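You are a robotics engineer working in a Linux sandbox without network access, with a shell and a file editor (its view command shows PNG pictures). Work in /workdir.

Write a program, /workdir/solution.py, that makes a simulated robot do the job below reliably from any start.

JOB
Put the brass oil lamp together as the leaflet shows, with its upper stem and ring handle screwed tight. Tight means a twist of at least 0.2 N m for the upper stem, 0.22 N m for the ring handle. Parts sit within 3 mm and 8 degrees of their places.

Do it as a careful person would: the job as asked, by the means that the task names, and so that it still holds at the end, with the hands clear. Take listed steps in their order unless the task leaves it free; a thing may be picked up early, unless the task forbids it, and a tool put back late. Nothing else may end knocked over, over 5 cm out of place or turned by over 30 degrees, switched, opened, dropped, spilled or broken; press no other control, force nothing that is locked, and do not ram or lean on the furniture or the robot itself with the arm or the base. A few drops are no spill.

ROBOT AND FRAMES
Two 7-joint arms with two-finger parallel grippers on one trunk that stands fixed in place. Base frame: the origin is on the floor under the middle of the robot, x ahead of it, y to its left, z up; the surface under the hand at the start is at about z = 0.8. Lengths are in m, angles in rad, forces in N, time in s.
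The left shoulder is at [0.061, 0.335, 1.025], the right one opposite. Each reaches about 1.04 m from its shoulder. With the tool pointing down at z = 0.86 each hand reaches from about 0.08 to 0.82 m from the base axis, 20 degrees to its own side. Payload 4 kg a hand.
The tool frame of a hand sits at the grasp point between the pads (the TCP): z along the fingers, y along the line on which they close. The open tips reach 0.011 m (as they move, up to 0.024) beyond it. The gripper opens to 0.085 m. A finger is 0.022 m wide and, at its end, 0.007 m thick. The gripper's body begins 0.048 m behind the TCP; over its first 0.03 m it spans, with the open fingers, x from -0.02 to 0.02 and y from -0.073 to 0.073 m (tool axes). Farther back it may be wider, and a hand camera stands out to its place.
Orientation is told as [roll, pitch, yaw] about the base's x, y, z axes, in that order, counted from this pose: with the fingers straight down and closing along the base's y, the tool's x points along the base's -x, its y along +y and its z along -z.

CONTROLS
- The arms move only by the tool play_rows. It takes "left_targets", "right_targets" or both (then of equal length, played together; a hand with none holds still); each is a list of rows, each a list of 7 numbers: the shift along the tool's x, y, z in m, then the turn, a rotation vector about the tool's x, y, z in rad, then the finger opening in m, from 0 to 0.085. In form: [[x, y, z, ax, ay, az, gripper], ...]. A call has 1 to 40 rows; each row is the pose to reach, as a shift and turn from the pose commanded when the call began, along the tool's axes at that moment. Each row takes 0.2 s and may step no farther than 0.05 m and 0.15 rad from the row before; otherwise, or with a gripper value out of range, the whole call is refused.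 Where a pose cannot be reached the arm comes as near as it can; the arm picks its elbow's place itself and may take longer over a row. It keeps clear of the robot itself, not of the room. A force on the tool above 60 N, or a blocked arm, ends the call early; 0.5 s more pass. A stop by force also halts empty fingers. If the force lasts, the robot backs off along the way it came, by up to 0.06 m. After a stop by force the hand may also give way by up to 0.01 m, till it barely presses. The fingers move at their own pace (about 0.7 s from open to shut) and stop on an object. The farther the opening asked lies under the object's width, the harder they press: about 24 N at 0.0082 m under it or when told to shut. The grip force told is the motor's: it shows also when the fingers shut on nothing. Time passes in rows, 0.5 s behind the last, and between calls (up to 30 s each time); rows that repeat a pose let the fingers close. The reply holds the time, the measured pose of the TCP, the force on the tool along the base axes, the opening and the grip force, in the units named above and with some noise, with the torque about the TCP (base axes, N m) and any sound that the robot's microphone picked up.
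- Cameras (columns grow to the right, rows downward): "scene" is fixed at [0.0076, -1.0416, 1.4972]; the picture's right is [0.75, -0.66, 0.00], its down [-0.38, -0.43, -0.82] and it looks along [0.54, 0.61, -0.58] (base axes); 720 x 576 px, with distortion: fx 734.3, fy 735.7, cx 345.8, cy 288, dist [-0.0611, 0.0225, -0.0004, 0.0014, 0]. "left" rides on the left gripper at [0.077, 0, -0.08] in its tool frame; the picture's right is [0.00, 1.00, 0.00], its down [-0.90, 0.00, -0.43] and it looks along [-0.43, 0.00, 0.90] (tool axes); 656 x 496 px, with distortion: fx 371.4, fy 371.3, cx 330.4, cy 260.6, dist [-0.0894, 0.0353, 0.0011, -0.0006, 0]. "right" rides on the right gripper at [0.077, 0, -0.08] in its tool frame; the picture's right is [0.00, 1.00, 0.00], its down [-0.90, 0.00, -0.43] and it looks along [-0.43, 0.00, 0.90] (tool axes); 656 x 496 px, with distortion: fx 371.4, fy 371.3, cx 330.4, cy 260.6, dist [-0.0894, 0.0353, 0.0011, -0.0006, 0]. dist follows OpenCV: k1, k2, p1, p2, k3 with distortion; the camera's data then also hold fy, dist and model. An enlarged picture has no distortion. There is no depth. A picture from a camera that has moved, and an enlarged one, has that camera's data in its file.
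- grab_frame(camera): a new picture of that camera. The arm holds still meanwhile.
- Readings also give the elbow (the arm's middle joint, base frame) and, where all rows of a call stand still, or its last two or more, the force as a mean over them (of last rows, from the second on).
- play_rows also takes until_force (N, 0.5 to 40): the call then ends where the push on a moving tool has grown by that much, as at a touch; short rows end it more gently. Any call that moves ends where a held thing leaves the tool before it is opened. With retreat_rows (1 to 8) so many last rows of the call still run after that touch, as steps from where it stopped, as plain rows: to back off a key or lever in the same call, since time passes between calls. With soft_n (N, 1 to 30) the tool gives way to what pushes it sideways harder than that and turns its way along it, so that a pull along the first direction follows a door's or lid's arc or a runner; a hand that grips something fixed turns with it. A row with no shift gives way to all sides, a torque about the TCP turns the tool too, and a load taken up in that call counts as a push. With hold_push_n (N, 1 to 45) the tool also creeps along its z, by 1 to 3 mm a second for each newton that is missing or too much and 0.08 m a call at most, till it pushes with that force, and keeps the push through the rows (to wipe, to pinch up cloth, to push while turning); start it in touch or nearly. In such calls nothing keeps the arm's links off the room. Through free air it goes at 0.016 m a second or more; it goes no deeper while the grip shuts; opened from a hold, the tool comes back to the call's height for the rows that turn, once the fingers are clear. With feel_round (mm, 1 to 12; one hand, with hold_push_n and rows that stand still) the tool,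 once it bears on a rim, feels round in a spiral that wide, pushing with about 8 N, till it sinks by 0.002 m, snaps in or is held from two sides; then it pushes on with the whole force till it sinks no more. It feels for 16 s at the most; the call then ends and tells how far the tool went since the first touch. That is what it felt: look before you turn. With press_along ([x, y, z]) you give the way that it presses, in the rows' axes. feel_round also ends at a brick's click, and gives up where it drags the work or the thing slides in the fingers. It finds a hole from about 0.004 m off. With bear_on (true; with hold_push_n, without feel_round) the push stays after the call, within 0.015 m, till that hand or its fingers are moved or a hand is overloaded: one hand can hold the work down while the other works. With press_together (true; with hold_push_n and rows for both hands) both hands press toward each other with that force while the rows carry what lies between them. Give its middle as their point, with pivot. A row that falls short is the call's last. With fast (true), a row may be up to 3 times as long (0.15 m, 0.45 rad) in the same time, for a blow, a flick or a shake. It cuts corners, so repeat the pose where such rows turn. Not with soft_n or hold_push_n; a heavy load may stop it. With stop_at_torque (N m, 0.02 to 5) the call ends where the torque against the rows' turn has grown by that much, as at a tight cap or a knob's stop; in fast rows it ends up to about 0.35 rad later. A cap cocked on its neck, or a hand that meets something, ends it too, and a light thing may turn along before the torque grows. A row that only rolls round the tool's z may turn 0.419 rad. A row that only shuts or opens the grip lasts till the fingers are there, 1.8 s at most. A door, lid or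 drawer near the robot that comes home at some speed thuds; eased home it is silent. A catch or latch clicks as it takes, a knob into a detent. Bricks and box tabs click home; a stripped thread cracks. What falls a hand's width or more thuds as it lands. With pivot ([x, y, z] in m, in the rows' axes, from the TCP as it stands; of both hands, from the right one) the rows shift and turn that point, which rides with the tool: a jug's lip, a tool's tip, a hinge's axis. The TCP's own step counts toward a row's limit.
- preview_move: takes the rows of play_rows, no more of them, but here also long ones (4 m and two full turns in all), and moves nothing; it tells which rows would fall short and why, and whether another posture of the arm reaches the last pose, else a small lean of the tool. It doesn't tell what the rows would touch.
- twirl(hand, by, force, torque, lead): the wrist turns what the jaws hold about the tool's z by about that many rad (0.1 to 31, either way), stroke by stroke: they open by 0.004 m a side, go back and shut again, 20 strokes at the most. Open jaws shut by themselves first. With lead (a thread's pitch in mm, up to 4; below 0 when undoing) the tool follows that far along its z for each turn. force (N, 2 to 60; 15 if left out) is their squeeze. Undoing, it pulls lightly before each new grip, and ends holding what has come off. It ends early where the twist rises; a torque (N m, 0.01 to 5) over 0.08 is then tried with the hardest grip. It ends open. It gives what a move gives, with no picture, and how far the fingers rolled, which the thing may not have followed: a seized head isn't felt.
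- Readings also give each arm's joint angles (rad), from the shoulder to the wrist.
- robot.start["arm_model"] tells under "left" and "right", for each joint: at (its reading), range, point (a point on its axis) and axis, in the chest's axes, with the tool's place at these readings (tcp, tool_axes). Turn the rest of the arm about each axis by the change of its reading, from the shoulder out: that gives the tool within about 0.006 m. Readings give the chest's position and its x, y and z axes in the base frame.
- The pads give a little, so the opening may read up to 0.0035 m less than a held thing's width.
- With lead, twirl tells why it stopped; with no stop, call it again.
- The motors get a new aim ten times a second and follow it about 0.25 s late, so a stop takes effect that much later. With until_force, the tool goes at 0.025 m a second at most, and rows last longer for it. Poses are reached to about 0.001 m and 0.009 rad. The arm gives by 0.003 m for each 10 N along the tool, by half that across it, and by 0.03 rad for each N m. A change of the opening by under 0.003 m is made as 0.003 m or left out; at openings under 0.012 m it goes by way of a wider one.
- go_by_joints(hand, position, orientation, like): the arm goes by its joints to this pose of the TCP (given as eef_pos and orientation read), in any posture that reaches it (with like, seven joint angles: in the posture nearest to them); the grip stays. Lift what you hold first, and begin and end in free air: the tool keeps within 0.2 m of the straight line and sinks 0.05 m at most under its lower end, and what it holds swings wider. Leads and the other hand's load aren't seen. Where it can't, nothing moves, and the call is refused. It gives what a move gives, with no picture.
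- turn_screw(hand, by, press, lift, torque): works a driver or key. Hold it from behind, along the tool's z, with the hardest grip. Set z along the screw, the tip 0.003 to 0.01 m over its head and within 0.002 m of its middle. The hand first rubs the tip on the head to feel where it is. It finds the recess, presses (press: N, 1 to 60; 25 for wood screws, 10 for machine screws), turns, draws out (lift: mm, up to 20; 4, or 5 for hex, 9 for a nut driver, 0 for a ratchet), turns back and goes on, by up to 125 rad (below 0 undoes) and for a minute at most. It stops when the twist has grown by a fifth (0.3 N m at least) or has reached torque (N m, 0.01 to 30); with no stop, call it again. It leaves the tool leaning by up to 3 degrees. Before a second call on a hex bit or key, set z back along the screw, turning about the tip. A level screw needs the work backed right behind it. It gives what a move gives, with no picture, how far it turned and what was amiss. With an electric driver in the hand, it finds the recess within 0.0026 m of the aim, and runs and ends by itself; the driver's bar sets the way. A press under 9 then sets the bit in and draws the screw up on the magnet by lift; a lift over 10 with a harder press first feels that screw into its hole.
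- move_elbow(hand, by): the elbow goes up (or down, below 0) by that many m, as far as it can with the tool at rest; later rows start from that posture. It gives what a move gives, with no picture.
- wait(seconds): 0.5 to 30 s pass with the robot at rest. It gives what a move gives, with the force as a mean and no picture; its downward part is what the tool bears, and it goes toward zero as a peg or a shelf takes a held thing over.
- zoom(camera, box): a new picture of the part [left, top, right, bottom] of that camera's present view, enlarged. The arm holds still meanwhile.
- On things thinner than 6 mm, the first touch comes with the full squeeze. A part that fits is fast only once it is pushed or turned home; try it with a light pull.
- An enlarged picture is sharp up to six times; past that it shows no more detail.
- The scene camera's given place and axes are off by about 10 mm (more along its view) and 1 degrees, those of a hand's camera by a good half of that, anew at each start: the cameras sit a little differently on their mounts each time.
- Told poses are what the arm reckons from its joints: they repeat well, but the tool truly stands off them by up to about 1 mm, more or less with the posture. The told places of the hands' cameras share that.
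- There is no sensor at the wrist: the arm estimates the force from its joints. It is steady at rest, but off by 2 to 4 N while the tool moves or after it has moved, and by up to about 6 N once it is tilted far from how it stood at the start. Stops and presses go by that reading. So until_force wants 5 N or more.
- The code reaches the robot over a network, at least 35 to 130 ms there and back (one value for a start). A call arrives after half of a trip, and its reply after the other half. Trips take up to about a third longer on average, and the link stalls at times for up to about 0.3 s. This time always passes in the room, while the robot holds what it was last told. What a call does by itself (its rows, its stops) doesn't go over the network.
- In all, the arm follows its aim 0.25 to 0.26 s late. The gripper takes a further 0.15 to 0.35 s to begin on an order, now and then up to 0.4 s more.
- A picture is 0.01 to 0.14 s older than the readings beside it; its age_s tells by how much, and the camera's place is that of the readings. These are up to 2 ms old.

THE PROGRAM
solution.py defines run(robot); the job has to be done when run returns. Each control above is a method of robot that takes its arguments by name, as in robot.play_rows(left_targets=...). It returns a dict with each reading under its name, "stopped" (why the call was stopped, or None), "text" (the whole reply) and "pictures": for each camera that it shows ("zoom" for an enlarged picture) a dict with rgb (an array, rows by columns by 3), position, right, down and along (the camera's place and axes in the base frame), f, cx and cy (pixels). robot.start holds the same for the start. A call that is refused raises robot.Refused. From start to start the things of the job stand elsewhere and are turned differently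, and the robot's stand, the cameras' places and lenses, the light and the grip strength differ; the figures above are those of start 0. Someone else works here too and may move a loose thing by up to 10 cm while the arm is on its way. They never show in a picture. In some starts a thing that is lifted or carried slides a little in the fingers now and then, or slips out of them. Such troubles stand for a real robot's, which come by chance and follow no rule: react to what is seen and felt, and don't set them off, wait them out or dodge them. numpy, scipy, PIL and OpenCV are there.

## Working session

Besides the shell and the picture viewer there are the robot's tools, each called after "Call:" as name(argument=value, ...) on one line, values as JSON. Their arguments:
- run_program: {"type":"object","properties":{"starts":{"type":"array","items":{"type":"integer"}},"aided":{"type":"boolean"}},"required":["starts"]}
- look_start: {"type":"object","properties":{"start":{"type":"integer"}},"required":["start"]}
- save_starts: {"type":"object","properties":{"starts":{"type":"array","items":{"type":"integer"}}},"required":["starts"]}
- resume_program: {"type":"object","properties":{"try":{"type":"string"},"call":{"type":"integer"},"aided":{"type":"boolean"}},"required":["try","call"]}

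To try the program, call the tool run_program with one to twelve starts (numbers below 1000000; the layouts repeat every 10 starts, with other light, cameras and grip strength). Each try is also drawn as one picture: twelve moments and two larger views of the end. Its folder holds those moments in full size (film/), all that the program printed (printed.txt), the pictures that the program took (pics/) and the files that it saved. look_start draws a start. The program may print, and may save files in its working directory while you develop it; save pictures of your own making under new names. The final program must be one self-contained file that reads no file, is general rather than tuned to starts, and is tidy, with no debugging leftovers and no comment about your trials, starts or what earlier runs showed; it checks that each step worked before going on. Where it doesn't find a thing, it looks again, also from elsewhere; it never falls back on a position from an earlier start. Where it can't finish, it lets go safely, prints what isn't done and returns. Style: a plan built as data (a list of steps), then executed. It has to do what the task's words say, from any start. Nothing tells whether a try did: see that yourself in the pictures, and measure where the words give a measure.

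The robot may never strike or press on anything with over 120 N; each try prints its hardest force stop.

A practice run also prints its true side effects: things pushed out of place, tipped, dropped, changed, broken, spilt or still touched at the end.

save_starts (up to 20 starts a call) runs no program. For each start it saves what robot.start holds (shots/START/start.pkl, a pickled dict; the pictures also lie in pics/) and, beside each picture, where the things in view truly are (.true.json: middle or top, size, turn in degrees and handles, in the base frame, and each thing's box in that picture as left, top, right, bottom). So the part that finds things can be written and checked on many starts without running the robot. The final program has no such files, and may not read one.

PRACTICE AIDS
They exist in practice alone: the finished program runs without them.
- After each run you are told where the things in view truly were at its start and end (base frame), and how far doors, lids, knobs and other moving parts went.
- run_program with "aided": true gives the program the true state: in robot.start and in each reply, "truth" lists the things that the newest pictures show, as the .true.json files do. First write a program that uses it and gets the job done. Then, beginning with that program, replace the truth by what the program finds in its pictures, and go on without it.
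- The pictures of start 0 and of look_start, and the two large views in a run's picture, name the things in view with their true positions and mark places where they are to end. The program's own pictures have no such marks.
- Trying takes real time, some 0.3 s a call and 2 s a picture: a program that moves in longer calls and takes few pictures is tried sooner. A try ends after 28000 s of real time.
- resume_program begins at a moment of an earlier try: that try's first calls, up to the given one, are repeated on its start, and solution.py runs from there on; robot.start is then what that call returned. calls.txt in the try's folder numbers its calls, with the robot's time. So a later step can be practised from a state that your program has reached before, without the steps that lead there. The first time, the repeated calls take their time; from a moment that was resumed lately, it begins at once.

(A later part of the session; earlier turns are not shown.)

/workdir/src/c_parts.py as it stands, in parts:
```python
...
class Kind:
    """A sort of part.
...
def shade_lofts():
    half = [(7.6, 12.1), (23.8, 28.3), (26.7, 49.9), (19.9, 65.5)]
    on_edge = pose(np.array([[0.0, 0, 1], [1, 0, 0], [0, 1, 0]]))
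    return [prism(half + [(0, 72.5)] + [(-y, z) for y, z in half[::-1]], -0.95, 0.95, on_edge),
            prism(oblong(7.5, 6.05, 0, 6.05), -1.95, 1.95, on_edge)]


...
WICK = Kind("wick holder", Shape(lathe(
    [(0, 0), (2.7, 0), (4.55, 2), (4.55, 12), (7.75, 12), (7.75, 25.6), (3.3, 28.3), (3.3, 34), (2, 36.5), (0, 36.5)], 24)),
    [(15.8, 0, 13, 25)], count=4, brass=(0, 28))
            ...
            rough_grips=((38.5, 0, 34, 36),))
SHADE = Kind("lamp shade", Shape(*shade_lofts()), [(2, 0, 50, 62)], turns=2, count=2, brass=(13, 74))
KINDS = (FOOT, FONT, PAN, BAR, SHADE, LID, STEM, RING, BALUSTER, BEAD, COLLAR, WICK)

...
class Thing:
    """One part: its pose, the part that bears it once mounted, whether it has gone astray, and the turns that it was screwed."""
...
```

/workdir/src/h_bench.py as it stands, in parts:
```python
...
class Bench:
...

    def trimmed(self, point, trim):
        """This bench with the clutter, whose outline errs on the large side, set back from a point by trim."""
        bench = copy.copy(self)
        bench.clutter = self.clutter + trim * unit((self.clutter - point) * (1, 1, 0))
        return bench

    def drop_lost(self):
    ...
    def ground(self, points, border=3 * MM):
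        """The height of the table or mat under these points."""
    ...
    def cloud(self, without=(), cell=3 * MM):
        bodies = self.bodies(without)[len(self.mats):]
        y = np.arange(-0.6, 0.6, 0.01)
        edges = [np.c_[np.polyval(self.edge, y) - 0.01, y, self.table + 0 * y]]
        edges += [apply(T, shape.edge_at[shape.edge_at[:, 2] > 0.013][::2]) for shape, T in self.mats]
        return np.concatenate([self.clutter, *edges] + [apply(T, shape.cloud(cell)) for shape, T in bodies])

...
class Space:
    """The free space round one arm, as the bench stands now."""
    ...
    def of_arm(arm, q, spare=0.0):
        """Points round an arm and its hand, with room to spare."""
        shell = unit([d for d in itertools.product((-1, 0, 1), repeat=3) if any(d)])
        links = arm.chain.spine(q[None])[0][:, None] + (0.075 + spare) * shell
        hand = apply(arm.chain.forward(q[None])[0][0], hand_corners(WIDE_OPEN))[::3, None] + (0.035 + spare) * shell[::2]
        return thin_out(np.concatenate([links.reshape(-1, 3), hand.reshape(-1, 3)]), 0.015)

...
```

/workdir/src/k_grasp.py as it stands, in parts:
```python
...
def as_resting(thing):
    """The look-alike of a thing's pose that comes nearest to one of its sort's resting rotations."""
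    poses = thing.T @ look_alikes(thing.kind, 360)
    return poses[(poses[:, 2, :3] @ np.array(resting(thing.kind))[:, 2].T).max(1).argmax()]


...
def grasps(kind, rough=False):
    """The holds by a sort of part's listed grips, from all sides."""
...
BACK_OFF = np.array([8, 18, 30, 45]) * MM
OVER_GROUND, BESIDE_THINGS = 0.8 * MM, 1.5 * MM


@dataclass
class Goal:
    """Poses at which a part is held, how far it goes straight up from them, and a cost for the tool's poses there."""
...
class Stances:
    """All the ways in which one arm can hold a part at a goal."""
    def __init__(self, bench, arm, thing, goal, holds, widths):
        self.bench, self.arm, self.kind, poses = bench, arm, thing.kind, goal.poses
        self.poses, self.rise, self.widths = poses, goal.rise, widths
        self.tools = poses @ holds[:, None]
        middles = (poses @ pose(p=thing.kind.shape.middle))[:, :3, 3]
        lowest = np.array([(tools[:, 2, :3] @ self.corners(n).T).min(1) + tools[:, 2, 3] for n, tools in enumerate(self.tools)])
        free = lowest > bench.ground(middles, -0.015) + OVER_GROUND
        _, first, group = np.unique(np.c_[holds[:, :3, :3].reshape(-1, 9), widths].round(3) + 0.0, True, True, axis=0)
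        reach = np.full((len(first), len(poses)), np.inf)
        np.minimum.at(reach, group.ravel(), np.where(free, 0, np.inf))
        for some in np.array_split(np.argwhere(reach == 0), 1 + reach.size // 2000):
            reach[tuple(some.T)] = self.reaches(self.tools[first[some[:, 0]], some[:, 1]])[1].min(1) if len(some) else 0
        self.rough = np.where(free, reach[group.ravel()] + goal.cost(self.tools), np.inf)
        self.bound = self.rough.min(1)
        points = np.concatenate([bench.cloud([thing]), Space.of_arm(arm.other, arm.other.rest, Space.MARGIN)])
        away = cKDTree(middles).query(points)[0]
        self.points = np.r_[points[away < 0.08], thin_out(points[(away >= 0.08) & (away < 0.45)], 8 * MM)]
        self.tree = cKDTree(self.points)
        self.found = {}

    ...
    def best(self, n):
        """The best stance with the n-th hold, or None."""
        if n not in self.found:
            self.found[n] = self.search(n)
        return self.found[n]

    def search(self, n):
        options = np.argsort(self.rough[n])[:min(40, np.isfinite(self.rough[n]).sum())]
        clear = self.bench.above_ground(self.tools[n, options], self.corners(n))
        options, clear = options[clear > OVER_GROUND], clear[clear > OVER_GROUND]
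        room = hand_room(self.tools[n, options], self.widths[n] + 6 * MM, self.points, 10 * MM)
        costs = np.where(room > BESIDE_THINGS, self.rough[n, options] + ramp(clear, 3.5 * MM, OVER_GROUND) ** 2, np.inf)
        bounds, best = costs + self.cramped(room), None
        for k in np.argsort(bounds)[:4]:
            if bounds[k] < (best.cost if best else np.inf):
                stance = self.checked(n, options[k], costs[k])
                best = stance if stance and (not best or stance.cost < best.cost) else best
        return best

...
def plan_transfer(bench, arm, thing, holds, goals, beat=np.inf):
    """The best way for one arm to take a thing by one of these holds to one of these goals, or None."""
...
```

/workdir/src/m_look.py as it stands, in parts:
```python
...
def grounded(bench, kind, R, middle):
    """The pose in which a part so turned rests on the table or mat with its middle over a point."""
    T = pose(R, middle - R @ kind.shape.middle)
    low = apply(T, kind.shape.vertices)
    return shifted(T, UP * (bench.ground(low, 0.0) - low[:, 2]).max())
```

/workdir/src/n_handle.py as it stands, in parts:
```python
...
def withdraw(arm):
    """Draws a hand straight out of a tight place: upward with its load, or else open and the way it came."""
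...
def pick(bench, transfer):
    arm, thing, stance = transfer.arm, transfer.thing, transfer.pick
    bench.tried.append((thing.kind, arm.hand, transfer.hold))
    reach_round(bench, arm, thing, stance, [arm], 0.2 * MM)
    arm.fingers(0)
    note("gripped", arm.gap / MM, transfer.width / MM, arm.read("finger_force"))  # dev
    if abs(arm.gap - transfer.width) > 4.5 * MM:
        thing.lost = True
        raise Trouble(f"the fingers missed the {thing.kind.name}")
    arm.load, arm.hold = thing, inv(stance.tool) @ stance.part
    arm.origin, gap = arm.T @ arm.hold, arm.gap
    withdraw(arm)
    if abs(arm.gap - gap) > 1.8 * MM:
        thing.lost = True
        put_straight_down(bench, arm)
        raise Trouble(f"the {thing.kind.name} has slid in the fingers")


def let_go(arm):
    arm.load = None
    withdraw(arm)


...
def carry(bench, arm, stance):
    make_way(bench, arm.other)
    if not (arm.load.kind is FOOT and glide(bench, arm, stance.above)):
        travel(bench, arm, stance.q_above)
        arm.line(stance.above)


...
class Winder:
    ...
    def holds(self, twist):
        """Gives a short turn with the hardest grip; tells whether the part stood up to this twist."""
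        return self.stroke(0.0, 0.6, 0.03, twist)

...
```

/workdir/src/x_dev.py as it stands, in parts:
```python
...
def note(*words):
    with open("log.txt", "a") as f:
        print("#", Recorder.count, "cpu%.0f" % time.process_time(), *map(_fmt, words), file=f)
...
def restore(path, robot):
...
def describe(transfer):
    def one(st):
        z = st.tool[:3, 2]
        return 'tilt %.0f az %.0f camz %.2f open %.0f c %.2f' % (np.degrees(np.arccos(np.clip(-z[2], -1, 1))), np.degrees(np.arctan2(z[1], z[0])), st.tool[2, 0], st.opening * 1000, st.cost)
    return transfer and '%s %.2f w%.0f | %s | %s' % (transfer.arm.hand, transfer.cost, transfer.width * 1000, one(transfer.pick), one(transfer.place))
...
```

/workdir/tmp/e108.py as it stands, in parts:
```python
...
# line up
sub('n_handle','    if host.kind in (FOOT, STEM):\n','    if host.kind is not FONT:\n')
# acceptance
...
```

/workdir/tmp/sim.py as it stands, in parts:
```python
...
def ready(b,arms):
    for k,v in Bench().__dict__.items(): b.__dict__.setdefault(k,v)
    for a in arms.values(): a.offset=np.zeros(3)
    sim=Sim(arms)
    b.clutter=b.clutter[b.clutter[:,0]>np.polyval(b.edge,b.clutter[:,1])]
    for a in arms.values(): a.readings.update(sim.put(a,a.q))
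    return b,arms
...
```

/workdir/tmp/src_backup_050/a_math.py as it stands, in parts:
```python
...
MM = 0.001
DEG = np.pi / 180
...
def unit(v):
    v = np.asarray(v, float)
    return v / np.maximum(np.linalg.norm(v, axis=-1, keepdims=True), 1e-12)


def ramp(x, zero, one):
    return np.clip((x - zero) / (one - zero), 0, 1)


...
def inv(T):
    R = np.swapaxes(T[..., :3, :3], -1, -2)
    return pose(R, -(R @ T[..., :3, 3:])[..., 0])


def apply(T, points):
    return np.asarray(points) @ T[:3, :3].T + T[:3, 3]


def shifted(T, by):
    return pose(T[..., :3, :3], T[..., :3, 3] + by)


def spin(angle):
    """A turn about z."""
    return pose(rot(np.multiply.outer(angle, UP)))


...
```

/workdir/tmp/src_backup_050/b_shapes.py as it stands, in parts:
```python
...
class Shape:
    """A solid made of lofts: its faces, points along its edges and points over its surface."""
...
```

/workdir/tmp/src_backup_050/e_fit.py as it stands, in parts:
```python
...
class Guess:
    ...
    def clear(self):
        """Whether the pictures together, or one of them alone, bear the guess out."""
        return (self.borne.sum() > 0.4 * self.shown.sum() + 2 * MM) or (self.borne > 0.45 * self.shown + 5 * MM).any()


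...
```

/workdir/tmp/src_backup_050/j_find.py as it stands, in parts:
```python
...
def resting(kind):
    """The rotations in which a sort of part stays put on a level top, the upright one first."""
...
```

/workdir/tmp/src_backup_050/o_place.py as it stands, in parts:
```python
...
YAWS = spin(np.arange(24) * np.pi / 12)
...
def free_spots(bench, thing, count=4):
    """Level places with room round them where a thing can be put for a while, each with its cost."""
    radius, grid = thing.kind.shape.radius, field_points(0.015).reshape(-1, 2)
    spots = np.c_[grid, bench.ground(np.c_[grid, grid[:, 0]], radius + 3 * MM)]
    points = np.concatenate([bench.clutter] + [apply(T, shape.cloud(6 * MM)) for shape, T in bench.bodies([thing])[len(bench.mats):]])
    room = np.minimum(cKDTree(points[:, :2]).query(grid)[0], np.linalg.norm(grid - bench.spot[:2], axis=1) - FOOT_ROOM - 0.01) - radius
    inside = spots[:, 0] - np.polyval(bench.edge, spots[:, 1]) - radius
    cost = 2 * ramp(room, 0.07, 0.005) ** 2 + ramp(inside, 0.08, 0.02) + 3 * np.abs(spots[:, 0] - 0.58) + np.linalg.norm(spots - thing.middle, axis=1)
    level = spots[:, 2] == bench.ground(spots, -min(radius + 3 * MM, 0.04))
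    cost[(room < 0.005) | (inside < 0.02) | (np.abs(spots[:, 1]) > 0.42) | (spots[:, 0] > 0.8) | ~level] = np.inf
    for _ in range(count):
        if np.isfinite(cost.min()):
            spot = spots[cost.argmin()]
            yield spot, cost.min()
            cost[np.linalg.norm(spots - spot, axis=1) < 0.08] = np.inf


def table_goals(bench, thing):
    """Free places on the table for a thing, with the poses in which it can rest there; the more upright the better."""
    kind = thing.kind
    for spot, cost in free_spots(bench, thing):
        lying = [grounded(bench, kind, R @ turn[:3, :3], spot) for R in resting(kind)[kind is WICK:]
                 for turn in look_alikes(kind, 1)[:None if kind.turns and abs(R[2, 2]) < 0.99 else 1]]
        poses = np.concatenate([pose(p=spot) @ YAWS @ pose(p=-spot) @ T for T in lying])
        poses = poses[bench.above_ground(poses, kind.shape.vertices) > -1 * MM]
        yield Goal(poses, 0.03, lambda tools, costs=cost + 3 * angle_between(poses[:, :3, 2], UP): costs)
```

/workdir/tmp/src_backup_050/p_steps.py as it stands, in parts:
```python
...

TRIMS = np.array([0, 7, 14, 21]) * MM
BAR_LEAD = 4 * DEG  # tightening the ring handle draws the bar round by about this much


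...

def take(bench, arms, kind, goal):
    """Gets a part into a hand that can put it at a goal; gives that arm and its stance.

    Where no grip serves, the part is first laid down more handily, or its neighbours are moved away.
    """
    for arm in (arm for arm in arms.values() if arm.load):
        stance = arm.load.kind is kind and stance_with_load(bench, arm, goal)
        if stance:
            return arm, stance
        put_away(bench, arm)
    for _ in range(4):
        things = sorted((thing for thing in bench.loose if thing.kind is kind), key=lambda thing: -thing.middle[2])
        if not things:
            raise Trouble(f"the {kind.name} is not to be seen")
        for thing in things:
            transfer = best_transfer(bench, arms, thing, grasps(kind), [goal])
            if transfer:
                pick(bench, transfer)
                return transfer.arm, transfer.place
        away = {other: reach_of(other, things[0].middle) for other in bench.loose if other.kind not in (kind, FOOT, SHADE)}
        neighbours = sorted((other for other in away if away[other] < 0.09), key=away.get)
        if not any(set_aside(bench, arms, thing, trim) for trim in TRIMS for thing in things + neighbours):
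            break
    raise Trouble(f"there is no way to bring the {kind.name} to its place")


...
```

```bash
cd /workdir && cat > tmp/e109.py <<'E'
from tmp.ed import *
sub('c_parts','''SHADE = Kind("lamp shade", Shape(*shade_lofts()), [(2, 0, 50, 62)], turns=2, count=2, brass=(13, 74))
''','''SHADE = Kind("lamp shade", Shape(*shade_lofts()), [(2, 0, 50, 62)], turns=2, count=2, brass=(13, 74),
             rough_grips=((15, 90, 1, 6),))
''')
sub('k_grasp','''OVER_GROUND, BESIDE_THINGS = 0.8 * MM, 1.5 * MM
''','''OVER_GROUND, BESIDE_THINGS = 0.8 * MM, 1.5 * MM
ON_GROUND = -1.2 * MM  # a flat thing is only caught with the fingertips resting on the table
''')
sub('k_grasp','''        self.tools = poses @ holds[:, None]
''','''        self.tools, self.floor = poses @ holds[:, None], ON_GROUND if thing.kind is SHADE else OVER_GROUND
''')
sub('k_grasp','free = lowest > bench.ground(middles, -0.015) + OVER_GROUND','free = lowest > bench.ground(middles, -0.015) + self.floor')
sub('k_grasp','options, clear = options[clear > OVER_GROUND], clear[clear > OVER_GROUND]','options, clear = options[clear > self.floor], clear[clear > self.floor]')
sub('h_bench','''    def trimmed(self, point, trim):
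        """This bench with the clutter, whose outline errs on the large side, set back from a point by trim."""
        bench = copy.copy(self)
        bench.clutter = self.clutter + trim * unit((self.clutter - point) * (1, 1, 0))
        return bench
''','''    def with_clutter(self, clutter):
        bench = copy.copy(self)
        bench.clutter = clutter
        return bench

    def trimmed(self, point, trim):
        """This bench with the clutter, whose outline errs on the large side, set back from a point by trim."""
        return self.with_clutter(self.clutter + trim * unit((self.clutter - point) * (1, 1, 0)))
''')
sub('n_handle','''    arm.load, arm.hold = thing, inv(stance.tool) @ stance.part
    arm.origin, gap = arm.T @ arm.hold, arm.gap
    withdraw(arm)
''','''    arm.load, arm.hold = thing, inv(stance.tool) @ stance.part
    arm.origin, gap = arm.T @ arm.hold, arm.gap
    if arm.other.load is thing:
        arm.origin = arm.other.origin
        let_go(arm.other)
    withdraw(arm)
''')
sub('p_steps','''def take(bench, arms, kind, goal):
''','''def plan_relay(bench, arms, thing, goal):
    """The best way for one hand to hold a thing upright in the air and for the other to take it on to a goal, or None."""
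    relays = []
    for giver, meeting in itertools.product(arms.values(), bench.spot + MEETINGS):
        first = plan_transfer(bench, giver, thing, grasps(thing.kind, rough=True), [Goal(shifted(YAWS, meeting), 0.0)])
        if first:
            crowded = bench.with_clutter(np.r_[bench.clutter, Space.of_arm(giver, first.place.q_above, -0.015)])
            second = plan_transfer(crowded, giver.other, Thing(thing.kind, first.place.part), grasps(thing.kind), [goal])
            note("relay", meeting - bench.spot, describe(first), "||", describe(second))  # dev
            relays += [(first, replace(second, thing=thing))] if second else []
    return min(relays, key=lambda relay: relay[0].cost + relay[1].cost, default=None)


def hand_over(bench, first, second):
    pick(bench, first)
    carry(bench, first.arm, first.place)
    first.arm.stance = first.place
    pick(bench, second)


def take(bench, arms, kind, goal):
''')
sub('p_steps','''    Where no grip serves, the part is first laid down more handily, or its neighbours are moved away.
''','''    Where no grip serves, the part is first laid down more handily, or its neighbours are moved away.
    A shade that has fallen flat cannot be stood up, so it is lifted by its tab and handed over.
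''')
sub('p_steps','''                return transfer.arm, transfer.place
        away =''','''                return transfer.arm, transfer.place
        relay = kind is SHADE and plan_relay(bench, arms, things[0], goal)
        if relay:
            hand_over(bench, *relay)
            return relay[1].arm, relay[1].place
        away =''')
sub('p_steps','''TRIMS = np.array([0, 7, 14, 21]) * MM
''','''TRIMS = np.array([0, 7, 14, 21]) * MM
MEETINGS = np.array([(0.02, 0.2, 0.16), (0.02, -0.2, 0.16), (0.02, 0.13, 0.3), (0.02, -0.13, 0.3)])
''')
sub('o_place','resting(kind)[kind is WICK:]','resting(kind)[kind in (WICK, SHADE):]')
E
python3 -m tmp.e109 && cat > tmp/t75.py <<'E'
"""planner-only: flat shade at random places, from s16 states"""
from tmp.sim import *
import tmp.sim as S
dev.Recorder=Sim;Sim.count=0
dev.note=lambda *w: LOG.append(' '.join(map(dev._fmt,w))) if w[0] in ('plan','SETBACK','relay') else None
rng=np.random.default_rng(int(sys.argv[1]))
H=grasps(SHADE,True);print(len(H.poses),(H.widths>.01).sum())
for s in sys.argv[3:]:
  for name in ('s15','s16'):
    f=glob.glob(f'runs/050_start{s}/state_*_{name}.pkl')
    if not f: continue
    b,arms=ready(*restore(sorted(f)[-1],None))
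    t=[t for t in b.things if t.kind is SHADE and not t.host][0];home=t.T[:3,3].copy()
    for _ in range(500):
        c=(home if name=='s15' else b.spot)+np.r_[rng.normal(0,.05 if name=='s15' else .12,2),0]
        T=grounded(b,SHADE,spin(rng.uniform(0,7))[:3,:3]@resting(SHADE)[1],c);P=apply(T,SHADE.shape.cloud(.003))
        if np.ptp(b.ground(P))==0 and b.ground(P)[0]>.79 and cKDTree(b.cloud([t])).query(P)[0].min()>.004: break
    t.T=T
    res,cpu=go(b,arms)
    print(s,name,(t.middle/MM).round() if not t.host else (c/MM).round(),res,'cpu %.0f'%cpu,'setbacks',sum(l.startswith('SETB') for l in LOG),flush=True)
    print('\n'.join('   '+l for l in LOG if any(p in l for p in sys.argv[2].split('|'))))
E
export OMP_NUM_THREADS=1 OPENBLAS_NUM_THREADS=1; timeout 550 python3 -m tmp.t75 0 'relay|SETB' 80 82 85
```

```text
1317 345
80 s15 [ 768. -254.  815.] ok cpu 24 setbacks 0
   relay [0.02 0.2  0.16] right 4.76 w15 | tilt 1 az -135 camz -0.02 open 26 c 1.77 | tilt 90 az 45 camz 1.00 open 33 c 0.53 || None
   relay [ 0.02 -0.2   0.16] right 4.74 w15 | tilt 1 az -135 camz -0.02 open 26 c 1.77 | tilt 90 az 60 camz 1.00 open 33 c 0.49 || None
   relay [0.02 0.13 0.3 ] right 5.35 w15 | tilt 1 az -135 camz -0.02 open 26 c 1.77 | tilt 90 az 120 camz 1.00 open 33 c 1.17 || None
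   relay [ 0.02 -0.13  0.3 ] right 4.60 w15 | tilt 1 az -135 camz -0.02 open 26 c 1.77 | tilt 90 az 75 camz 1.00 open 33 c 0.34 || None
   relay [0.02 0.13 0.3 ] left 9.32 w15 | tilt 44 az -15 camz 0.70 open 33 c 5.11 | tilt 135 az -45 camz 0.71 open 33 c 1.34 || right 0.22 w2 | tilt 35 az 45 camz 0.57 open 20 c 0.07 | tilt 35 az 58 camz 0.57 open 20 c 0.11
   relay [ 0.02 -0.13  0.3 ] left 11.74 w15 | tilt 44 az -15 camz 0.70 open 33 c 5.11 | tilt 135 az -15 camz 0.71 open 33 c 3.87 || right 0.91 w2 | tilt 15 az 75 camz 0.26 open 20 c 0.61 | tilt 15 az 58 camz 0.26 open 20 c 0.09
   relay [0.02 0.2  0.16] right 4.91 w15 | tilt 4 az -15 camz -0.07 open 33 c 1.40 | tilt 95 az 45 camz -1.00 open 33 c 0.77 || None
   relay [ 0.02 -0.2   0.16] right 4.58 w15 | tilt 4 az -15 camz -0.07 open 33 c 1.40 | tilt 95 az 45 camz -1.00 open 33 c 0.57 || None
   relay [0.02 0.13 0.3 ] right 4.58 w15 | tilt 16 az 165 camz 0.27 open 33 c 1.46 | tilt 75 az 105 camz -0.97 open 33 c 0.37 || None
   relay [ 0.02 -0.13  0.3 ] right 4.25 w15 | tilt 4 az -15 camz -0.07 open 33 c 1.40 | tilt 95 az 75 camz -1.00 open 33 c 0.24 || None
80 s16 [669. -79. 801.] ok cpu 46 setbacks 1
   relay [0.02 0.2  0.16] right 4.86 w15 | tilt 11 az 40 camz 0.19 open 33 c 1.53 | tilt 80 az 15 camz -0.98 open 33 c 0.74 || None
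   relay [ 0.02 -0.2   0.16] right 4.35 w15 | tilt 11 az 40 camz 0.19 open 33 c 1.53 | tilt 80 az 60 camz -0.98 open 33 c 0.24 || None
   relay [0.02 0.13 0.3 ] right 4.81 w15 | tilt 11 az 40 camz 0.19 open 33 c 1.53 | tilt 80 az 120 camz -0.98 open 33 c 0.75 || None
   relay [ 0.02 -0.13  0.3 ] right 4.29 w15 | tilt 11 az 40 camz 0.19 open 33 c 1.53 | tilt 80 az 75 camz -0.98 open 33 c 0.20 || None
   relay [0.02 0.13 0.3 ] left 9.32 w15 | tilt 44 az -15 camz 0.70 open 33 c 5.11 | tilt 135 az -45 camz 0.71 open 33 c 1.34 || right 0.29 w2 | tilt 35 az 45 camz 0.57 open 20 c 0.13 | tilt 35 az 57 camz 0.57 open 20 c 0.12
   relay [ 0.02 -0.13  0.3 ] left 11.14 w15 | tilt 44 az -15 camz 0.70 open 33 c 5.11 | tilt 135 az -30 camz 0.71 open 33 c 3.26 || right 1.49 w2 | tilt 15 az 60 camz 0.26 open 20 c 0.39 | tilt 15 az 57 camz 0.26 open 20 c 0.89
   relay [0.02 0.2  0.16] right 4.55 w15 | tilt 11 az 165 camz -0.19 open 33 c 1.60 | tilt 80 az 30 camz 0.98 open 33 c 0.54 || None
   relay [ 0.02 -0.2   0.16] right 4.38 w15 | tilt 11 az 165 camz -0.19 open 33 c 1.60 | tilt 80 az 60 camz 0.98 open 33 c 0.37 || None
   relay [0.02 0.13 0.3 ] right 4.06 w15 | tilt 26 az 165 camz -0.44 open 33 c 1.52 | tilt 65 az 105 camz 0.91 open 33 c 0.21 || None
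   relay [ 0.02 -0.13  0.3 ] right 4.26 w15 | tilt 11 az 165 camz -0.19 open 33 c 1.60 | tilt 80 az 75 camz 0.98 open 33 c 0.31 || None
   SETBACK mount the lamp shade there is no free way for the arm
   relay [0.02 0.13 0.3 ] left 9.97 w15 | tilt 44 az -15 camz 0.70 open 33 c 4.91 | tilt 135 az -45 camz 0.71 open 33 c 1.53 || right 0.36 w2 | tilt 45 az 45 camz 0.71 open 20 c 0.15 | tilt 45 az 57 camz 0.71 open 20 c 0.20
   relay [ 0.02 -0.13  0.3 ] left 11.43 w15 | tilt 44 az -15 camz 0.70 open 33 c 4.91 | tilt 135 az -30 camz 0.71 open 33 c 3.15 || right 1.62 w2 | tilt 15 az 60 camz 0.26 open 20 c 0.46 | tilt 15 az 57 camz 0.26 open 20 c 0.96
   relay [0.02 0.2  0.16] right 4.60 w15 | tilt 11 az 165 camz -0.19 open 33 c 1.61 | tilt 80 az 30 camz 0.98 open 33 c 0.58 || None
   relay [ 0.02 -0.2   0.16] right 4.40 w15 | tilt 11 az 165 camz -0.19 open 33 c 1.61 | tilt 80 az 60 camz 0.98 open 33 c 0.37 || None
   relay [0.02 0.13 0.3 ] right 4.14 w15 | tilt 16 az 165 camz -0.27 open 33 c 1.22 | tilt 75 az 105 camz 0.97 open 33 c 0.51 || None
   relay [ 0.02 -0.13  0.3 ] right 4.34 w15 | tilt 11 az 165 camz -0.19 open 33 c 1.61 | tilt 80 az 75 camz 0.98 open 33 c 0.38 || None
82 s15 [ 825. -308.  816.] ok cpu 102 setbacks 4
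   relay [0.02 0.2  0.16] right 4.51 w15 | tilt 11 az 150 camz -0.19 open 33 c 1.83 | tilt 80 az 30 camz 0.98 open 33 c 0.27 || None
   relay [ 0.02 -0.2   0.16] right 4.54 w15 | tilt 11 az 150 camz -0.19 open 33 c 1.83 | tilt 80 az 60 camz 0.98 open 33 c 0.30 || None
   relay [0.02 0.13 0.3 ] right 4.50 w15 | tilt 26 az 150 camz -0.44 open 33 c 1.97 | tilt 65 az 90 camz 0.91 open 33 c 0.20 || None
   relay [ 0.02 -0.13  0.3 ] right 4.45 w15 | tilt 11 az 150 camz -0.19 open 33 c 1.83 | tilt 80 az 90 camz 0.98 open 33 c 0.30 || None
   relay [0.02 0.2  0.16] right 4.96 w15 | tilt 4 az -45 camz -0.07 open 33 c 1.46 | tilt 95 az 30 camz -1.00 open 33 c 0.76 || None
   relay [ 0.02 -0.2   0.16] right 4.25 w15 | tilt 4 az -45 camz -0.07 open 33 c 1.46 | tilt 95 az 60 camz -1.00 open 33 c 0.21 || None
   relay [0.02 0.13 0.3 ] right 4.54 w15 | tilt 16 az 135 camz 0.27 open 33 c 1.36 | tilt 75 az 105 camz -0.97 open 33 c 0.45 || None
   relay [ 0.02 -0.13  0.3 ] right 4.25 w15 | tilt 4 az -45 camz -0.07 open 33 c 1.46 | tilt 95 az 75 camz -1.00 open 33 c 0.21 || None
   SETBACK mount the lamp shade there is no way to bring the lamp shade to its place
   relay [0.02 0.2  0.16] right 4.54 w15 | tilt 26 az -15 camz 0.44 open 33 c 1.46 | tilt 65 az 30 camz -0.91 open 33 c 0.40 || None
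   relay [ 0.02 -0.2   0.16] right 4.25 w15 | tilt 26 az -15 camz 0.44 open 33 c 1.46 | tilt 65 az 75 camz -0.91 open 33 c 0.16 || None
   relay [0.02 0.13 0.3 ] right 4.10 w15 | tilt 46 az -15 camz -0.72 open 33 c 1.70 | tilt 45 az 45 camz 0.71 open 33 c 0.09 || None
   relay [ 0.02 -0.13  0.3 ] right 4.19 w15 | tilt 46 az -15 camz -0.72 open 33 c 1.70 | tilt 45 az 15 camz 0.71 open 33 c 0.15 || None
   relay [0.02 0.2  0.16] left 9.20 w15 | tilt 56 az -30 camz 0.83 open 33 c 6.33 | tilt 35 az -75 camz -0.57 open 33 c 0.15 || None
   relay [ 0.02 -0.2   0.16] left 10.71 w15 | tilt 56 az -30 camz 0.83 open 33 c 6.33 | tilt 35 az -60 camz -0.57 open 33 c 1.77 || None
   relay [0.02 0.13 0.3 ] left 9.28 w15 | tilt 56 az -30 camz 0.83 open 33 c 6.33 | tilt 35 az -75 camz -0.57 open 33 c 0.20 || None
   relay [ 0.02 -0.13  0.3 ] left 9.62 w15 | tilt 56 az -30 camz 0.83 open 33 c 6.33 | tilt 35 az -75 camz -0.57 open 33 c 0.52 || None
   relay [0.02 0.2  0.16] right 4.47 w15 | tilt 26 az -30 camz 0.44 open 33 c 1.48 | tilt 65 az 30 camz -0.91 open 33 c 0.32 || None
   relay [ 0.02 -0.2   0.16] right 4.35 w15 | tilt 26 az -30 camz 0.44 open 33 c 1.48 | tilt 65 az 75 camz -0.91 open 33 c 0.25 || None
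   relay [0.02 0.13 0.3 ] right 4.44 w15 | tilt 26 az -30 camz 0.44 open 33 c 1.48 | tilt 65 az 105 camz -0.91 open 33 c 0.33 || None
   relay [ 0.02 -0.13  0.3 ] right 4.30 w15 | tilt 26 az -30 camz 0.44 open 33 c 1.48 | tilt 65 az -30 camz -0.91 open 33 c 0.20 || None
   relay [0.02 0.2  0.16] right 5.10 w15 | tilt 11 az 0 camz -0.19 open 33 c 1.89 | tilt 80 az 30 camz 0.98 open 33 c 0.26 || None
   relay [ 0.02 -0.2   0.16] right 4.58 w15 | tilt 4 az 180 camz -0.07 open 33 c 1.19 | tilt 95 az 60 camz -1.00 open 33 c 0.25 || None
   relay [0.02 0.13 0.3 ] right 5.06 w15 | tilt 16 az 0 camz -0.27 open 33 c 1.47 | tilt 75 az 105 camz 0.97 open 33 c 0.57 || None
   relay [ 0.02 -0.13  0.3 ] right 4.56 w15 | tilt 4 az 180 camz -0.07 open 33 c 1.19 | tilt 95 az 75 camz -1.00 open 33 c 0.26 || None
   relay [0.02 0.2  0.16] right 5.13 w15 | tilt 11 az 0 camz -0.19 open 33 c 1.89 | tilt 80 az 30 camz 0.98 open 33 c 0.29 || None
   relay [ 0.02 -0.2   0.16] right 4.84 w15 | tilt 26 az 0 camz 0.44 open 33 c 1.46 | tilt 65 az 75 camz -0.91 open 33 c 0.17 || None
   relay [0.02 0.13 0.3 ] right 4.92 w15 | tilt 26 az 0 camz 0.44 open 33 c 1.46 | tilt 65 az 105 camz -0.91 open 33 c 0.22 || None
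   relay [ 0.02 -0.13  0.3 ] right 4.87 w15 | tilt 26 az 0 camz 0.44 open 33 c 1.46 | tilt 65 az 75 camz -0.91 open 33 c 0.19 || None
   SETBACK mount the lamp shade there is no way to bring the lamp shade to its place
   relay [0.02 0.2  0.16] right 5.46 w15 | tilt 26 az 135 camz 0.44 open 33 c 1.62 | tilt 65 az 30 camz -0.91 open 33 c 0.39 || None
   relay [ 0.02 -0.2   0.16] right 5.05 w15 | tilt 26 az 135 camz 0.44 open 33 c 1.62 | tilt 65 az 75 camz -0.91 open 33 c 0.15 || None
   relay [0.02 0.13 0.3 ] right 5.12 w15 | tilt 26 az 135 camz 0.44 open 33 c 1.62 | tilt 65 az 105 camz -0.91 open 33 c 0.20 || None
   relay [ 0.02 -0.13  0.3 ] right 4.44 w15 | tilt 24 az -45 camz 0.41 open 33 c 1.46 | tilt 115 az 60 camz 0.91 open 33 c 0.36 || None
   relay [0.02 0.2  0.16] right 5.51 w15 | tilt 26 az 135 camz 0.44 open 33 c 1.68 | tilt 65 az 30 camz -0.91 open 33 c 0.38 || None
   relay [ 0.02 -0.2   0.16] right 5.15 w15 | tilt 26 az 135 camz 0.44 open 33 c 1.68 | tilt 65 az 75 camz -0.91 open 33 c 0.20 || None
   relay [0.02 0.13 0.3 ] right 5.24 w15 | tilt 26 az 135 camz 0.44 open 33 c 1.68 | tilt 65 az 105 camz -0.91 open 33 c 0.26 || None
   relay [ 0.02 -0.13  0.3 ] right 4.95 w15 | tilt 24 az -45 camz 0.41 open 33 c 1.38 | tilt 115 az 60 camz 0.91 open 33 c 0.34 || None
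   relay [0.02 0.2  0.16] left 9.20 w15 | tilt 56 az -30 camz 0.83 open 33 c 6.33 | tilt 35 az -75 camz -0.57 open 33 c 0.15 || None
   relay [ 0.02 -0.2   0.16] left 10.71 w15 | tilt 56 az -30 camz 0.83 open 33 c 6.33 | tilt 35 az -60 camz -0.57 open 33 c 1.77 || None
   relay [0.02 0.13 0.3 ] left 9.28 w15 | tilt 56 az -30 camz 0.83 open 33 c 6.33 | tilt 35 az -75 camz -0.57 open 33 c 0.20 || None
   relay [ 0.02 -0.13  0.3 ] left 9.62 w15 | tilt 56 az -30 camz 0.83 open 33 c 6.33 | tilt 35 az -75 camz -0.57 open 33 c 0.52 || None
   relay [0.02 0.2  0.16] right 5.43 w15 | tilt 56 az -30 camz 0.83 open 33 c 2.33 | tilt 35 az 105 camz -0.57 open 33 c 0.32 || None
   relay [ 0.02 -0.2   0.16] right 5.20 w15 | tilt 56 az -30 camz 0.83 open 33 c 2.33 | tilt 35 az -60 camz -0.57 open 33 c 0.13 || None
   relay [0.02 0.13 0.3 ] right 4.47 w15 | tilt 46 az -30 camz -0.72 open 33 c 1.49 | tilt 45 az 60 camz 0.71 open 33 c 0.07 || None
   relay [ 0.02 -0.13  0.3 ] right 4.53 w15 | tilt 46 az -30 camz -0.72 open 33 c 1.49 | tilt 45 az 15 camz 0.71 open 33 c 0.13 || None
   relay [0.02 0.2  0.16] left 8.54 w15 | tilt 56 az -45 camz 0.83 open 33 c 5.68 | tilt 35 az -75 camz -0.57 open 33 c 0.15 || None
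   relay [ 0.02 -0.2   0.16] left 10.06 w15 | tilt 56 az -45 camz 0.83 open 33 c 5.68 | tilt 35 az -60 camz -0.57 open 33 c 1.77 || None
   relay [0.02 0.13 0.3 ] left 8.62 w15 | tilt 56 az -45 camz 0.83 open 33 c 5.68 | tilt 35 az -75 camz -0.57 open 33 c 0.20 || None
   relay [ 0.02 -0.13  0.3 ] left 8.96 w15 | tilt 56 az -45 camz 0.83 open 33 c 5.68 | tilt 35 az -75 camz -0.57 open 33 c 0.52 || None
   relay [0.02 0.2  0.16] right 5.45 w15 | tilt 46 az -45 camz -0.72 open 33 c 1.81 | tilt 45 az 105 camz 0.71 open 33 c 0.68 || None
   relay [ 0.02 -0.2   0.16] right 5.13 w15 | tilt 46 az -45 camz -0.72 open 33 c 1.81 | tilt 45 az -45 camz 0.71 open 33 c 0.20 || None
   relay [0.02 0.13 0.3 ] right 4.88 w15 | tilt 46 az -45 camz -0.72 open 33 c 1.81 | tilt 45 az 60 camz 0.71 open 33 c 0.16 || None
   relay [ 0.02 -0.13  0.3 ] right 4.89 w15 | tilt 46 az -45 camz -0.72 open 33 c 1.81 | tilt 45 az 15 camz 0.71 open 33 c 0.18 || None
   SETBACK mount the lamp shade there is no way to bring the lamp shade to its place
   relay [0.02 0.2  0.16] left 9.20 w15 | tilt 56 az -30 camz 0.83 open 33 c 6.33 | tilt 35 az -75 camz -0.57 open 33 c 0.15 || None
   relay [ 0.02 -0.2   0.16] left 10.71 w15 | tilt 56 az -30 camz 0.83 open 33 c 6.33 | tilt 35 az -60 camz -0.57 open 33 c 1.77 || None
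   relay [0.02 0.13 0.3 ] left 9.28 w15 | tilt 56 az -30 camz 0.83 open 33 c 6.33 | tilt 35 az -75 camz -0.57 open 33 c 0.20 || None
   relay [ 0.02 -0.13  0.3 ] left 9.62 w15 | tilt 56 az -30 camz 0.83 open 33 c 6.33 | tilt 35 az -75 camz -0.57 open 33 c 0.52 || None
   relay [0.02 0.2  0.16] right 5.07 w15 | tilt 46 az -30 camz -0.72 open 33 c 1.49 | tilt 45 az 105 camz 0.71 open 33 c 0.58 || None
   relay [ 0.02 -0.2   0.16] right 4.66 w15 | tilt 46 az -30 camz -0.72 open 33 c 1.49 | tilt 45 az 90 camz 0.71 open 33 c 0.21 || None
   relay [0.02 0.13 0.3 ] right 4.47 w15 | tilt 46 az -30 camz -0.72 open 33 c 1.49 | tilt 45 az 45 camz 0.71 open 33 c 0.08 || None
   relay [ 0.02 -0.13  0.3 ] right 4.54 w15 | tilt 46 az -30 camz -0.72 open 33 c 1.49 | tilt 45 az 15 camz 0.71 open 33 c 0.14 || None
   relay [0.02 0.2  0.16] left 9.20 w15 | tilt 56 az -30 camz 0.83 open 33 c 6.33 | tilt 35 az -75 camz -0.57 open 33 c 0.15 || None
   relay [ 0.02 -0.2   0.16] left 10.71 w15 | tilt 56 az -30 camz 0.83 open 33 c 6.33 | tilt 35 az -60 camz -0.57 open 33 c 1.77 || None
   relay [0.02 0.13 0.3 ] left 9.28 w15 | tilt 56 az -30 camz 0.83 open 33 c 6.33 | tilt 35 az -75 camz -0.57 open 33 c 0.20 || None
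   relay [ 0.02 -0.13  0.3 ] left 9.62 w15 | tilt 56 az -30 camz 0.83 open 33 c 6.33 | tilt 35 az -75 camz -0.57 open 33 c 0.52 || None
   relay [0.02 0.2  0.16] right 5.07 w15 | tilt 26 az -30 camz 0.44 open 33 c 1.48 | tilt 65 az 30 camz -0.91 open 33 c 0.32 || None
   relay [ 0.02 -0.2   0.16] right 4.95 w15 | tilt 26 az -30 camz 0.44 open 33 c 1.48 | tilt 65 az 75 camz -0.91 open 33 c 0.25 || None
   relay [0.02 0.13 0.3 ] right 5.04 w15 | tilt 26 az -30 camz 0.44 open 33 c 1.48 | tilt 65 az 105 camz -0.91 open 33 c 0.33 || None
   relay [ 0.02 -0.13  0.3 ] right 4.90 w15 | tilt 26 az -30 camz 0.44 open 33 c 1.48 | tilt 65 az -30 camz -0.91 open 33 c 0.20 || None
   relay [0.02 0.2  0.16] right 6.44 w15 | tilt 56 az 0 camz 0.83 open 33 c 2.73 | tilt 35 az 105 camz -0.57 open 33 c 0.33 || None
   relay [ 0.02 -0.2   0.16] right 6.19 w15 | tilt 56 az 0 camz 0.83 open 33 c 2.73 | tilt 35 az 90 camz -0.57 open 33 c 0.17 || None
   relay [0.02 0.13 0.3 ] right 6.39 w15 | tilt 56 az 0 camz 0.83 open 33 c 2.73 | tilt 35 az 90 camz -0.57 open 33 c 0.29 || None
   relay [ 0.02 -0.13  0.3 ] right 6.27 w15 | tilt 56 az 0 camz 0.83 open 33 c 2.73 | tilt 35 az 75 camz -0.57 open 33 c 0.23 || None
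   relay [0.02 0.2  0.16] left 8.54 w15 | tilt 56 az -45 camz 0.83 open 33 c 5.68 | tilt 35 az -75 camz -0.57 open 33 c 0.15 || None
   relay [ 0.02 -0.2   0.16] left 10.06 w15 | tilt 56 az -45 camz 0.83 open 33 c 5.68 | tilt 35 az -60 camz -0.57 open 33 c 1.77 || None
   relay [0.02 0.13 0.3 ] left 8.62 w15 | tilt 56 az -45 camz 0.83 open 33 c 5.68 | tilt 35 az -75 camz -0.57 open 33 c 0.20 || None
   relay [ 0.02 -0.13  0.3 ] left 8.96 w15 | tilt 56 az -45 camz 0.83 open 33 c 5.68 | tilt 35 az -75 camz -0.57 open 33 c 0.52 || None
   relay [0.02 0.2  0.16] right 9.42 w15 | tilt 11 az -45 camz -0.19 open 33 c 2.06 | tilt 80 az 30 camz 0.98 open 33 c 0.18 || None
   relay [ 0.02 -0.2   0.16] right 9.33 w15 | tilt 46 az -45 camz -0.72 open 33 c 1.81 | tilt 45 az -45 camz 0.71 open 33 c 0.20 || None
   relay [0.02 0.13 0.3 ] right 9.08 w15 | tilt 46 az -45 camz -0.72 open 33 c 1.81 | tilt 45 az 60 camz 0.71 open 33 c 0.16 || None
   relay [ 0.02 -0.13  0.3 ] right 9.09 w15 | tilt 46 az -45 camz -0.72 open 33 c 1.81 | tilt 45 az 15 camz 0.71 open 33 c 0.18 || None
   SETBACK mount the lamp shade there is no way to bring the lamp shade to its place
   relay [0.02 0.2  0.16] right 9.03 w15 | tilt 11 az 135 camz -0.19 open 33 c 1.55 | tilt 80 az 30 camz 0.98 open 33 c 0.27 || None
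   relay [ 0.02 -0.2   0.16] right 9.05 w15 | tilt 11 az 135 camz -0.19 open 33 c 1.55 | tilt 80 az 60 camz 0.98 open 33 c 0.29 || None
   relay [0.02 0.13 0.3 ] right 7.32 w15 | tilt 24 az -45 camz 0.41 open 33 c 1.49 | tilt 115 az 120 camz 0.91 open 33 c 2.48 || None
   relay [ 0.02 -0.13  0.3 ] right 5.08 w15 | tilt 24 az -45 camz 0.41 open 33 c 1.49 | tilt 115 az 60 camz 0.91 open 33 c 0.35 || None
   relay [0.02 0.13 0.3 ] left 7.20 w15 | tilt 44 az -60 camz 0.70 open 33 c 3.71 | tilt 135 az -45 camz 0.71 open 33 c 0.73 || right 0.42 w2 | tilt 45 az 45 camz 0.71 open 20 c 0.19 | tilt 45 az 47 camz 0.71 open 20 c 0.22
   relay [ 0.02 -0.13  0.3 ] left 8.99 w15 | tilt 44 az -60 camz 0.70 open 33 c 3.71 | tilt 135 az -15 camz 0.71 open 33 c 2.52 || None
   relay [0.02 0.2  0.16] right 9.34 w15 | tilt 11 az 120 camz -0.19 open 33 c 1.93 | tilt 80 az 30 camz 0.98 open 33 c 0.20 || None
   relay [ 0.02 -0.2   0.16] right 9.51 w15 | tilt 11 az 120 camz -0.19 open 33 c 1.93 | tilt 80 az 60 camz 0.98 open 33 c 0.35 || None
   relay [0.02 0.13 0.3 ] right 7.56 w15 | tilt 24 az -60 camz 0.41 open 33 c 1.68 | tilt 115 az 120 camz 0.91 open 33 c 2.56 || None
   relay [ 0.02 -0.13  0.3 ] right 5.41 w15 | tilt 24 az -60 camz 0.41 open 33 c 1.68 | tilt 115 az 60 camz 0.91 open 33 c 0.39 || None
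82 s16 [754.  54. 800.] ok cpu 57 setbacks 0
   relay [0.02 0.2  0.16] left 4.35 w15 | tilt 11 az 150 camz -0.19 open 33 c 1.57 | tilt 80 az -75 camz 0.98 open 33 c 0.35 || None
   relay [ 0.02 -0.2   0.16] left 5.51 w15 | tilt 11 az 150 camz -0.19 open 33 c 1.57 | tilt 80 az -30 camz 0.98 open 33 c 1.54 || right 0.42 w2 | tilt 35 az 60 camz 0.57 open 20 c 0.19 | tilt 35 az 45 camz 0.57 open 20 c 0.19
   relay [0.02 0.13 0.3 ] left 4.11 w15 | tilt 11 az 150 camz -0.19 open 33 c 1.57 | tilt 80 az -90 camz 0.98 open 33 c 0.23 || right 2.14 w2 | tilt 35 az -0 camz 0.57 open 20 c 1.74 | tilt 35 az 45 camz 0.57 open 20 c 0.13
   relay [ 0.02 -0.13  0.3 ] left 4.15 w15 | tilt 11 az 150 camz -0.19 open 33 c 1.57 | tilt 80 az -45 camz 0.98 open 33 c 0.25 || None
85 s15 [789. -80. 802.] FAIL mount the lamp shade: there is no way to bring the lamp shade to its place cpu 243 setbacks 7
   SETBACK mount the lamp shade there is no way to bring the lamp shade to its place
   SETBACK mount the lamp shade there is no way to bring the lamp shade to its place
   SETBACK mount the lamp shade there is no way to bring the lamp shade to its place
   SETBACK mount the lamp shade there is no way to bring the lamp shade to its place
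   SETBACK mount the lamp shade there is no way to bring the lamp shade to its place
   SETBACK mount the lamp shade there is no way to bring the lamp shade to its place
   SETBACK mount the lamp shade there is no way to bring the lamp shade to its place
85 s16 [643. -47. 800.] ok cpu 22 setbacks 0
   relay [0.02 0.2  0.16] right 6.73 w15 | tilt 36 az 21 camz -0.59 open 33 c 2.26 | tilt 55 az 105 camz 0.82 open 33 c 2.11 || None
   relay [ 0.02 -0.2   0.16] right 4.84 w15 | tilt 36 az 21 camz -0.59 open 33 c 2.26 | tilt 55 az 90 camz 0.82 open 33 c 0.24 || None
   relay [0.02 0.13 0.3 ] right 5.47 w15 | tilt 36 az 21 camz -0.59 open 33 c 2.26 | tilt 55 az 75 camz 0.82 open 33 c 0.93 || None
   relay [ 0.02 -0.13  0.3 ] right 4.89 w15 | tilt 46 az 21 camz -0.72 open 26 c 2.44 | tilt 45 az 45 camz 0.71 open 33 c 0.11 || None
   relay [0.02 0.2  0.16] right 6.26 w15 | tilt 36 az 15 camz -0.59 open 33 c 1.83 | tilt 55 az 105 camz 0.82 open 33 c 2.09 || None
   relay [ 0.02 -0.2   0.16] right 4.35 w15 | tilt 36 az 15 camz -0.59 open 33 c 1.83 | tilt 55 az 105 camz 0.82 open 33 c 0.22 || None
   relay [0.02 0.13 0.3 ] right 5.00 w15 | tilt 36 az 15 camz -0.59 open 33 c 1.83 | tilt 55 az 75 camz 0.82 open 33 c 0.94 || None
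   relay [ 0.02 -0.13  0.3 ] right 4.30 w15 | tilt 36 az 15 camz -0.59 open 33 c 1.83 | tilt 55 az 90 camz 0.82 open 33 c 0.18 || None
   relay [0.02 0.13 0.3 ] left 5.37 w15 | tilt 24 az -105 camz 0.41 open 33 c 2.17 | tilt 115 az -60 camz 0.91 open 33 c 0.47 || right 1.97 w2 | tilt 50 az 30 camz 0.77 open 20 c 1.69 | tilt 50 az 73 camz 0.77 open 20 c 0.14
   relay [ 0.02 -0.13  0.3 ] left 6.97 w15 | tilt 24 az -105 camz 0.41 open 33 c 2.17 | tilt 115 az -30 camz 0.91 open 33 c 2.09 || right 2.20 w2 | tilt 20 az 60 camz 0.34 open 20 c 0.19 | tilt 20 az 73 camz 0.34 open 8 c 1.87
   relay [0.02 0.2  0.16] right 6.14 w15 | tilt 36 az 75 camz -0.59 open 33 c 1.75 | tilt 55 az 105 camz 0.82 open 33 c 2.08 || None
   relay [ 0.02 -0.2   0.16] right 4.29 w15 | tilt 36 az 75 camz -0.59 open 33 c 1.75 | tilt 55 az 105 camz 0.82 open 33 c 0.24 || None
   relay [0.02 0.13 0.3 ] right 4.95 w15 | tilt 36 az 75 camz -0.59 open 33 c 1.75 | tilt 55 az 90 camz 0.82 open 33 c 0.95 || None
   relay [ 0.02 -0.13  0.3 ] right 3.83 w15 | tilt 46 az 75 camz -0.72 open 33 c 1.38 | tilt 45 az 30 camz 0.71 open 33 c 0.15 || None
```

```bash
cd /workdir && cat > tmp/e110.py <<'E'
from tmp.ed import *
sub('o_place','''    """Level places with room round them where a thing can be put for a while, each with its cost."""
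''','''    """Level places with room round them where a thing can be put for a while, each with its cost.

    They lie near the thing; for a shade, which takes both hands, near the middle of the table.
    """
''')
sub('o_place','''    cost = 2 * ramp(room, 0.07, 0.005) ** 2 + ramp(inside, 0.08, 0.02) + 3 * np.abs(spots[:, 0] - 0.58) + np.linalg.norm(spots - thing.middle, axis=1)
''','''    cost = 2 * ramp(room, 0.07, 0.005) ** 2 + ramp(inside, 0.08, 0.02) + 3 * np.abs(spots[:, 0] - 0.58)
    cost += 12 * np.abs(spots[:, 1]) if thing.kind is SHADE else np.linalg.norm(spots - thing.middle, axis=1)
''')
E
python3 -m tmp.e110; export OMP_NUM_THREADS=1 OPENBLAS_NUM_THREADS=1; (timeout 560 python3 -m tmp.t75 0 'SETB' 80 82 85 88 > tmp/a.txt & timeout 560 python3 -m tmp.t75 1 'SETB' 81 83 84 86 89 > tmp/b.txt; wait); cat tmp/a.txt tmp/b.txt | grep -v '^$' | uniq -c
```

```text
      1 1317 345
      1 80 s15 [ 768. -254.  815.] ok cpu 45 setbacks 0
      1 80 s16 [669. -79. 801.] ok cpu 18 setbacks 0
      1 82 s15 [765.   5. 802.] FAIL mount the lamp shade: there is no way to bring the lamp shade to its place cpu 396 setbacks 7
      1 1317 345
      1 81 s15 [ 671. -169.  816.] ok cpu 12 setbacks 0
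      1 81 s16 [765.   5. 802.] FAIL mount the lamp shade: there is no way to bring the lamp shade to its place cpu 154 setbacks 7
      2    SETBACK mount the lamp shade there is no free way for the arm
      5    SETBACK mount the lamp shade there is no way to bring the lamp shade to its place
      1 83 s15 [ 781. -304.  802.] FAIL mount the lamp shade: there is no way to bring the lamp shade to its place cpu 256 setbacks 7
      7    SETBACK mount the lamp shade there is no way to bring the lamp shade to its place
      1 83 s16 [645.  40. 800.] ok cpu 7 setbacks 0
      1 84 s15 [ 842. -194.  816.] ok cpu 7 setbacks 0
```

```bash
cd /workdir && cat > tmp/t76.py <<'E'
"""map: where each arm can pick a flat shade, per yaw"""
from tmp.sim import *
dev.Recorder=Sim;Sim.count=0
s=sys.argv[1]
b,arms=ready(*restore(sorted(glob.glob(f'runs/050_start{s}/state_*_s16.pkl'))[-1],None))
t=[t for t in b.things if t.kind is SHADE and not t.host][0]
print('spot',b.spot.round(3),'edge',b.edge,[((T[:2,3]/MM).round(),(sh.high[:2]/MM).round()) for sh,T in b.mats])
print([(p.round(3),round(c,2)) for p,c in free_spots(b,t,6)])
H=grasps(SHADE,True);H=H[H.widths>.01]
for p,c in free_spots(b,t,6):
    row=[]
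    for yaw in range(0,360,45):
        t.T=grounded(b,SHADE,spin(yaw*DEG)[:3,:3]@resting(SHADE)[1],p);o=''
        for arm in arms.values():
            S=Stances(b,arm,t,Goal(as_resting(t)@H.turns,.035),H.poses,H.widths)
            n=sum(S.best(n) is not None for n in np.argsort(S.bound+H.costs)[:12] if np.isfinite(S.bound[n]))
            o+='%s%d/%d '%(arm.hand[0],n,np.isfinite(S.bound).sum())
        row.append(o)
    print(p.round(2),'| '.join(row))
E
timeout 500 python3 -m tmp.t76 81
```

```text
spot [ 0.587 -0.035  0.8  ] edge (np.float64(-0.00019475817680358884), np.float64(0.49724555015563965)) [(array([ 663., -241.]), array([122., 122.])), (array([664., 220.]), array([121., 125.]))]
[(array([0.765, 0.005, 0.8  ]), np.float64(0.76)), (array([0.615, 0.14 , 0.814]), np.float64(1.89)), (array([ 0.735, -0.07 ,  0.8  ]), np.float64(2.07)), (array([0.705, 0.14 , 0.814]), np.float64(2.08)), (array([0.69, 0.05, 0.8 ]), np.float64(2.56)), (array([ 0.645, -0.205,  0.814]), np.float64(2.73))]
[0.76 0.01 0.8 ] l0/11 r0/11 | l0/0 r0/11 | l2/6 r3/3 | l6/8 r0/0 | l0/8 r0/8 | l0/0 r0/8 | l2/3 r2/6 | l10/11 r0/0 
[0.62 0.14 0.81] l12/25 r0/17 | l4/29 r3/17 | l0/33 r0/17 | l12/26 r0/0 | l3/25 r0/14 | l2/32 r0/14 | l11/31 r1/14 | l11/25 r0/0 
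[ 0.74 -0.07  0.8 ] l0/11 r1/17 | l0/0 r11/17 | l6/8 r11/17 | l0/8 r0/14 | l0/8 r0/14 | l0/0 r1/14 | l7/7 r7/14 | l0/11 r0/17 
[0.7  0.14 0.81] l6/21 r0/11 | l8/25 r1/11 | l1/26 r0/7 | l11/18 r0/0 | l11/18 r0/8 | l8/22 r0/8 | l12/25 r1/8 | l12/21 r0/0 
[0.69 0.05 0.8 ] l5/19 r4/17 | l0/25 r0/17 | l0/22 r0/15 | l0/18 r0/4 | l0/18 r0/14 | l1/22 r0/14 | l5/25 r0/12 | l11/19 r0/11 
[ 0.64 -0.2   0.81] l0/7 r1/25 | l0/0 r12/25 | l0/8 r11/32 | l0/8 r0/30 | l0/8 r0/25 | l0/0 r12/26 | l0/7 r0/33 | l0/11 r0/27 
```

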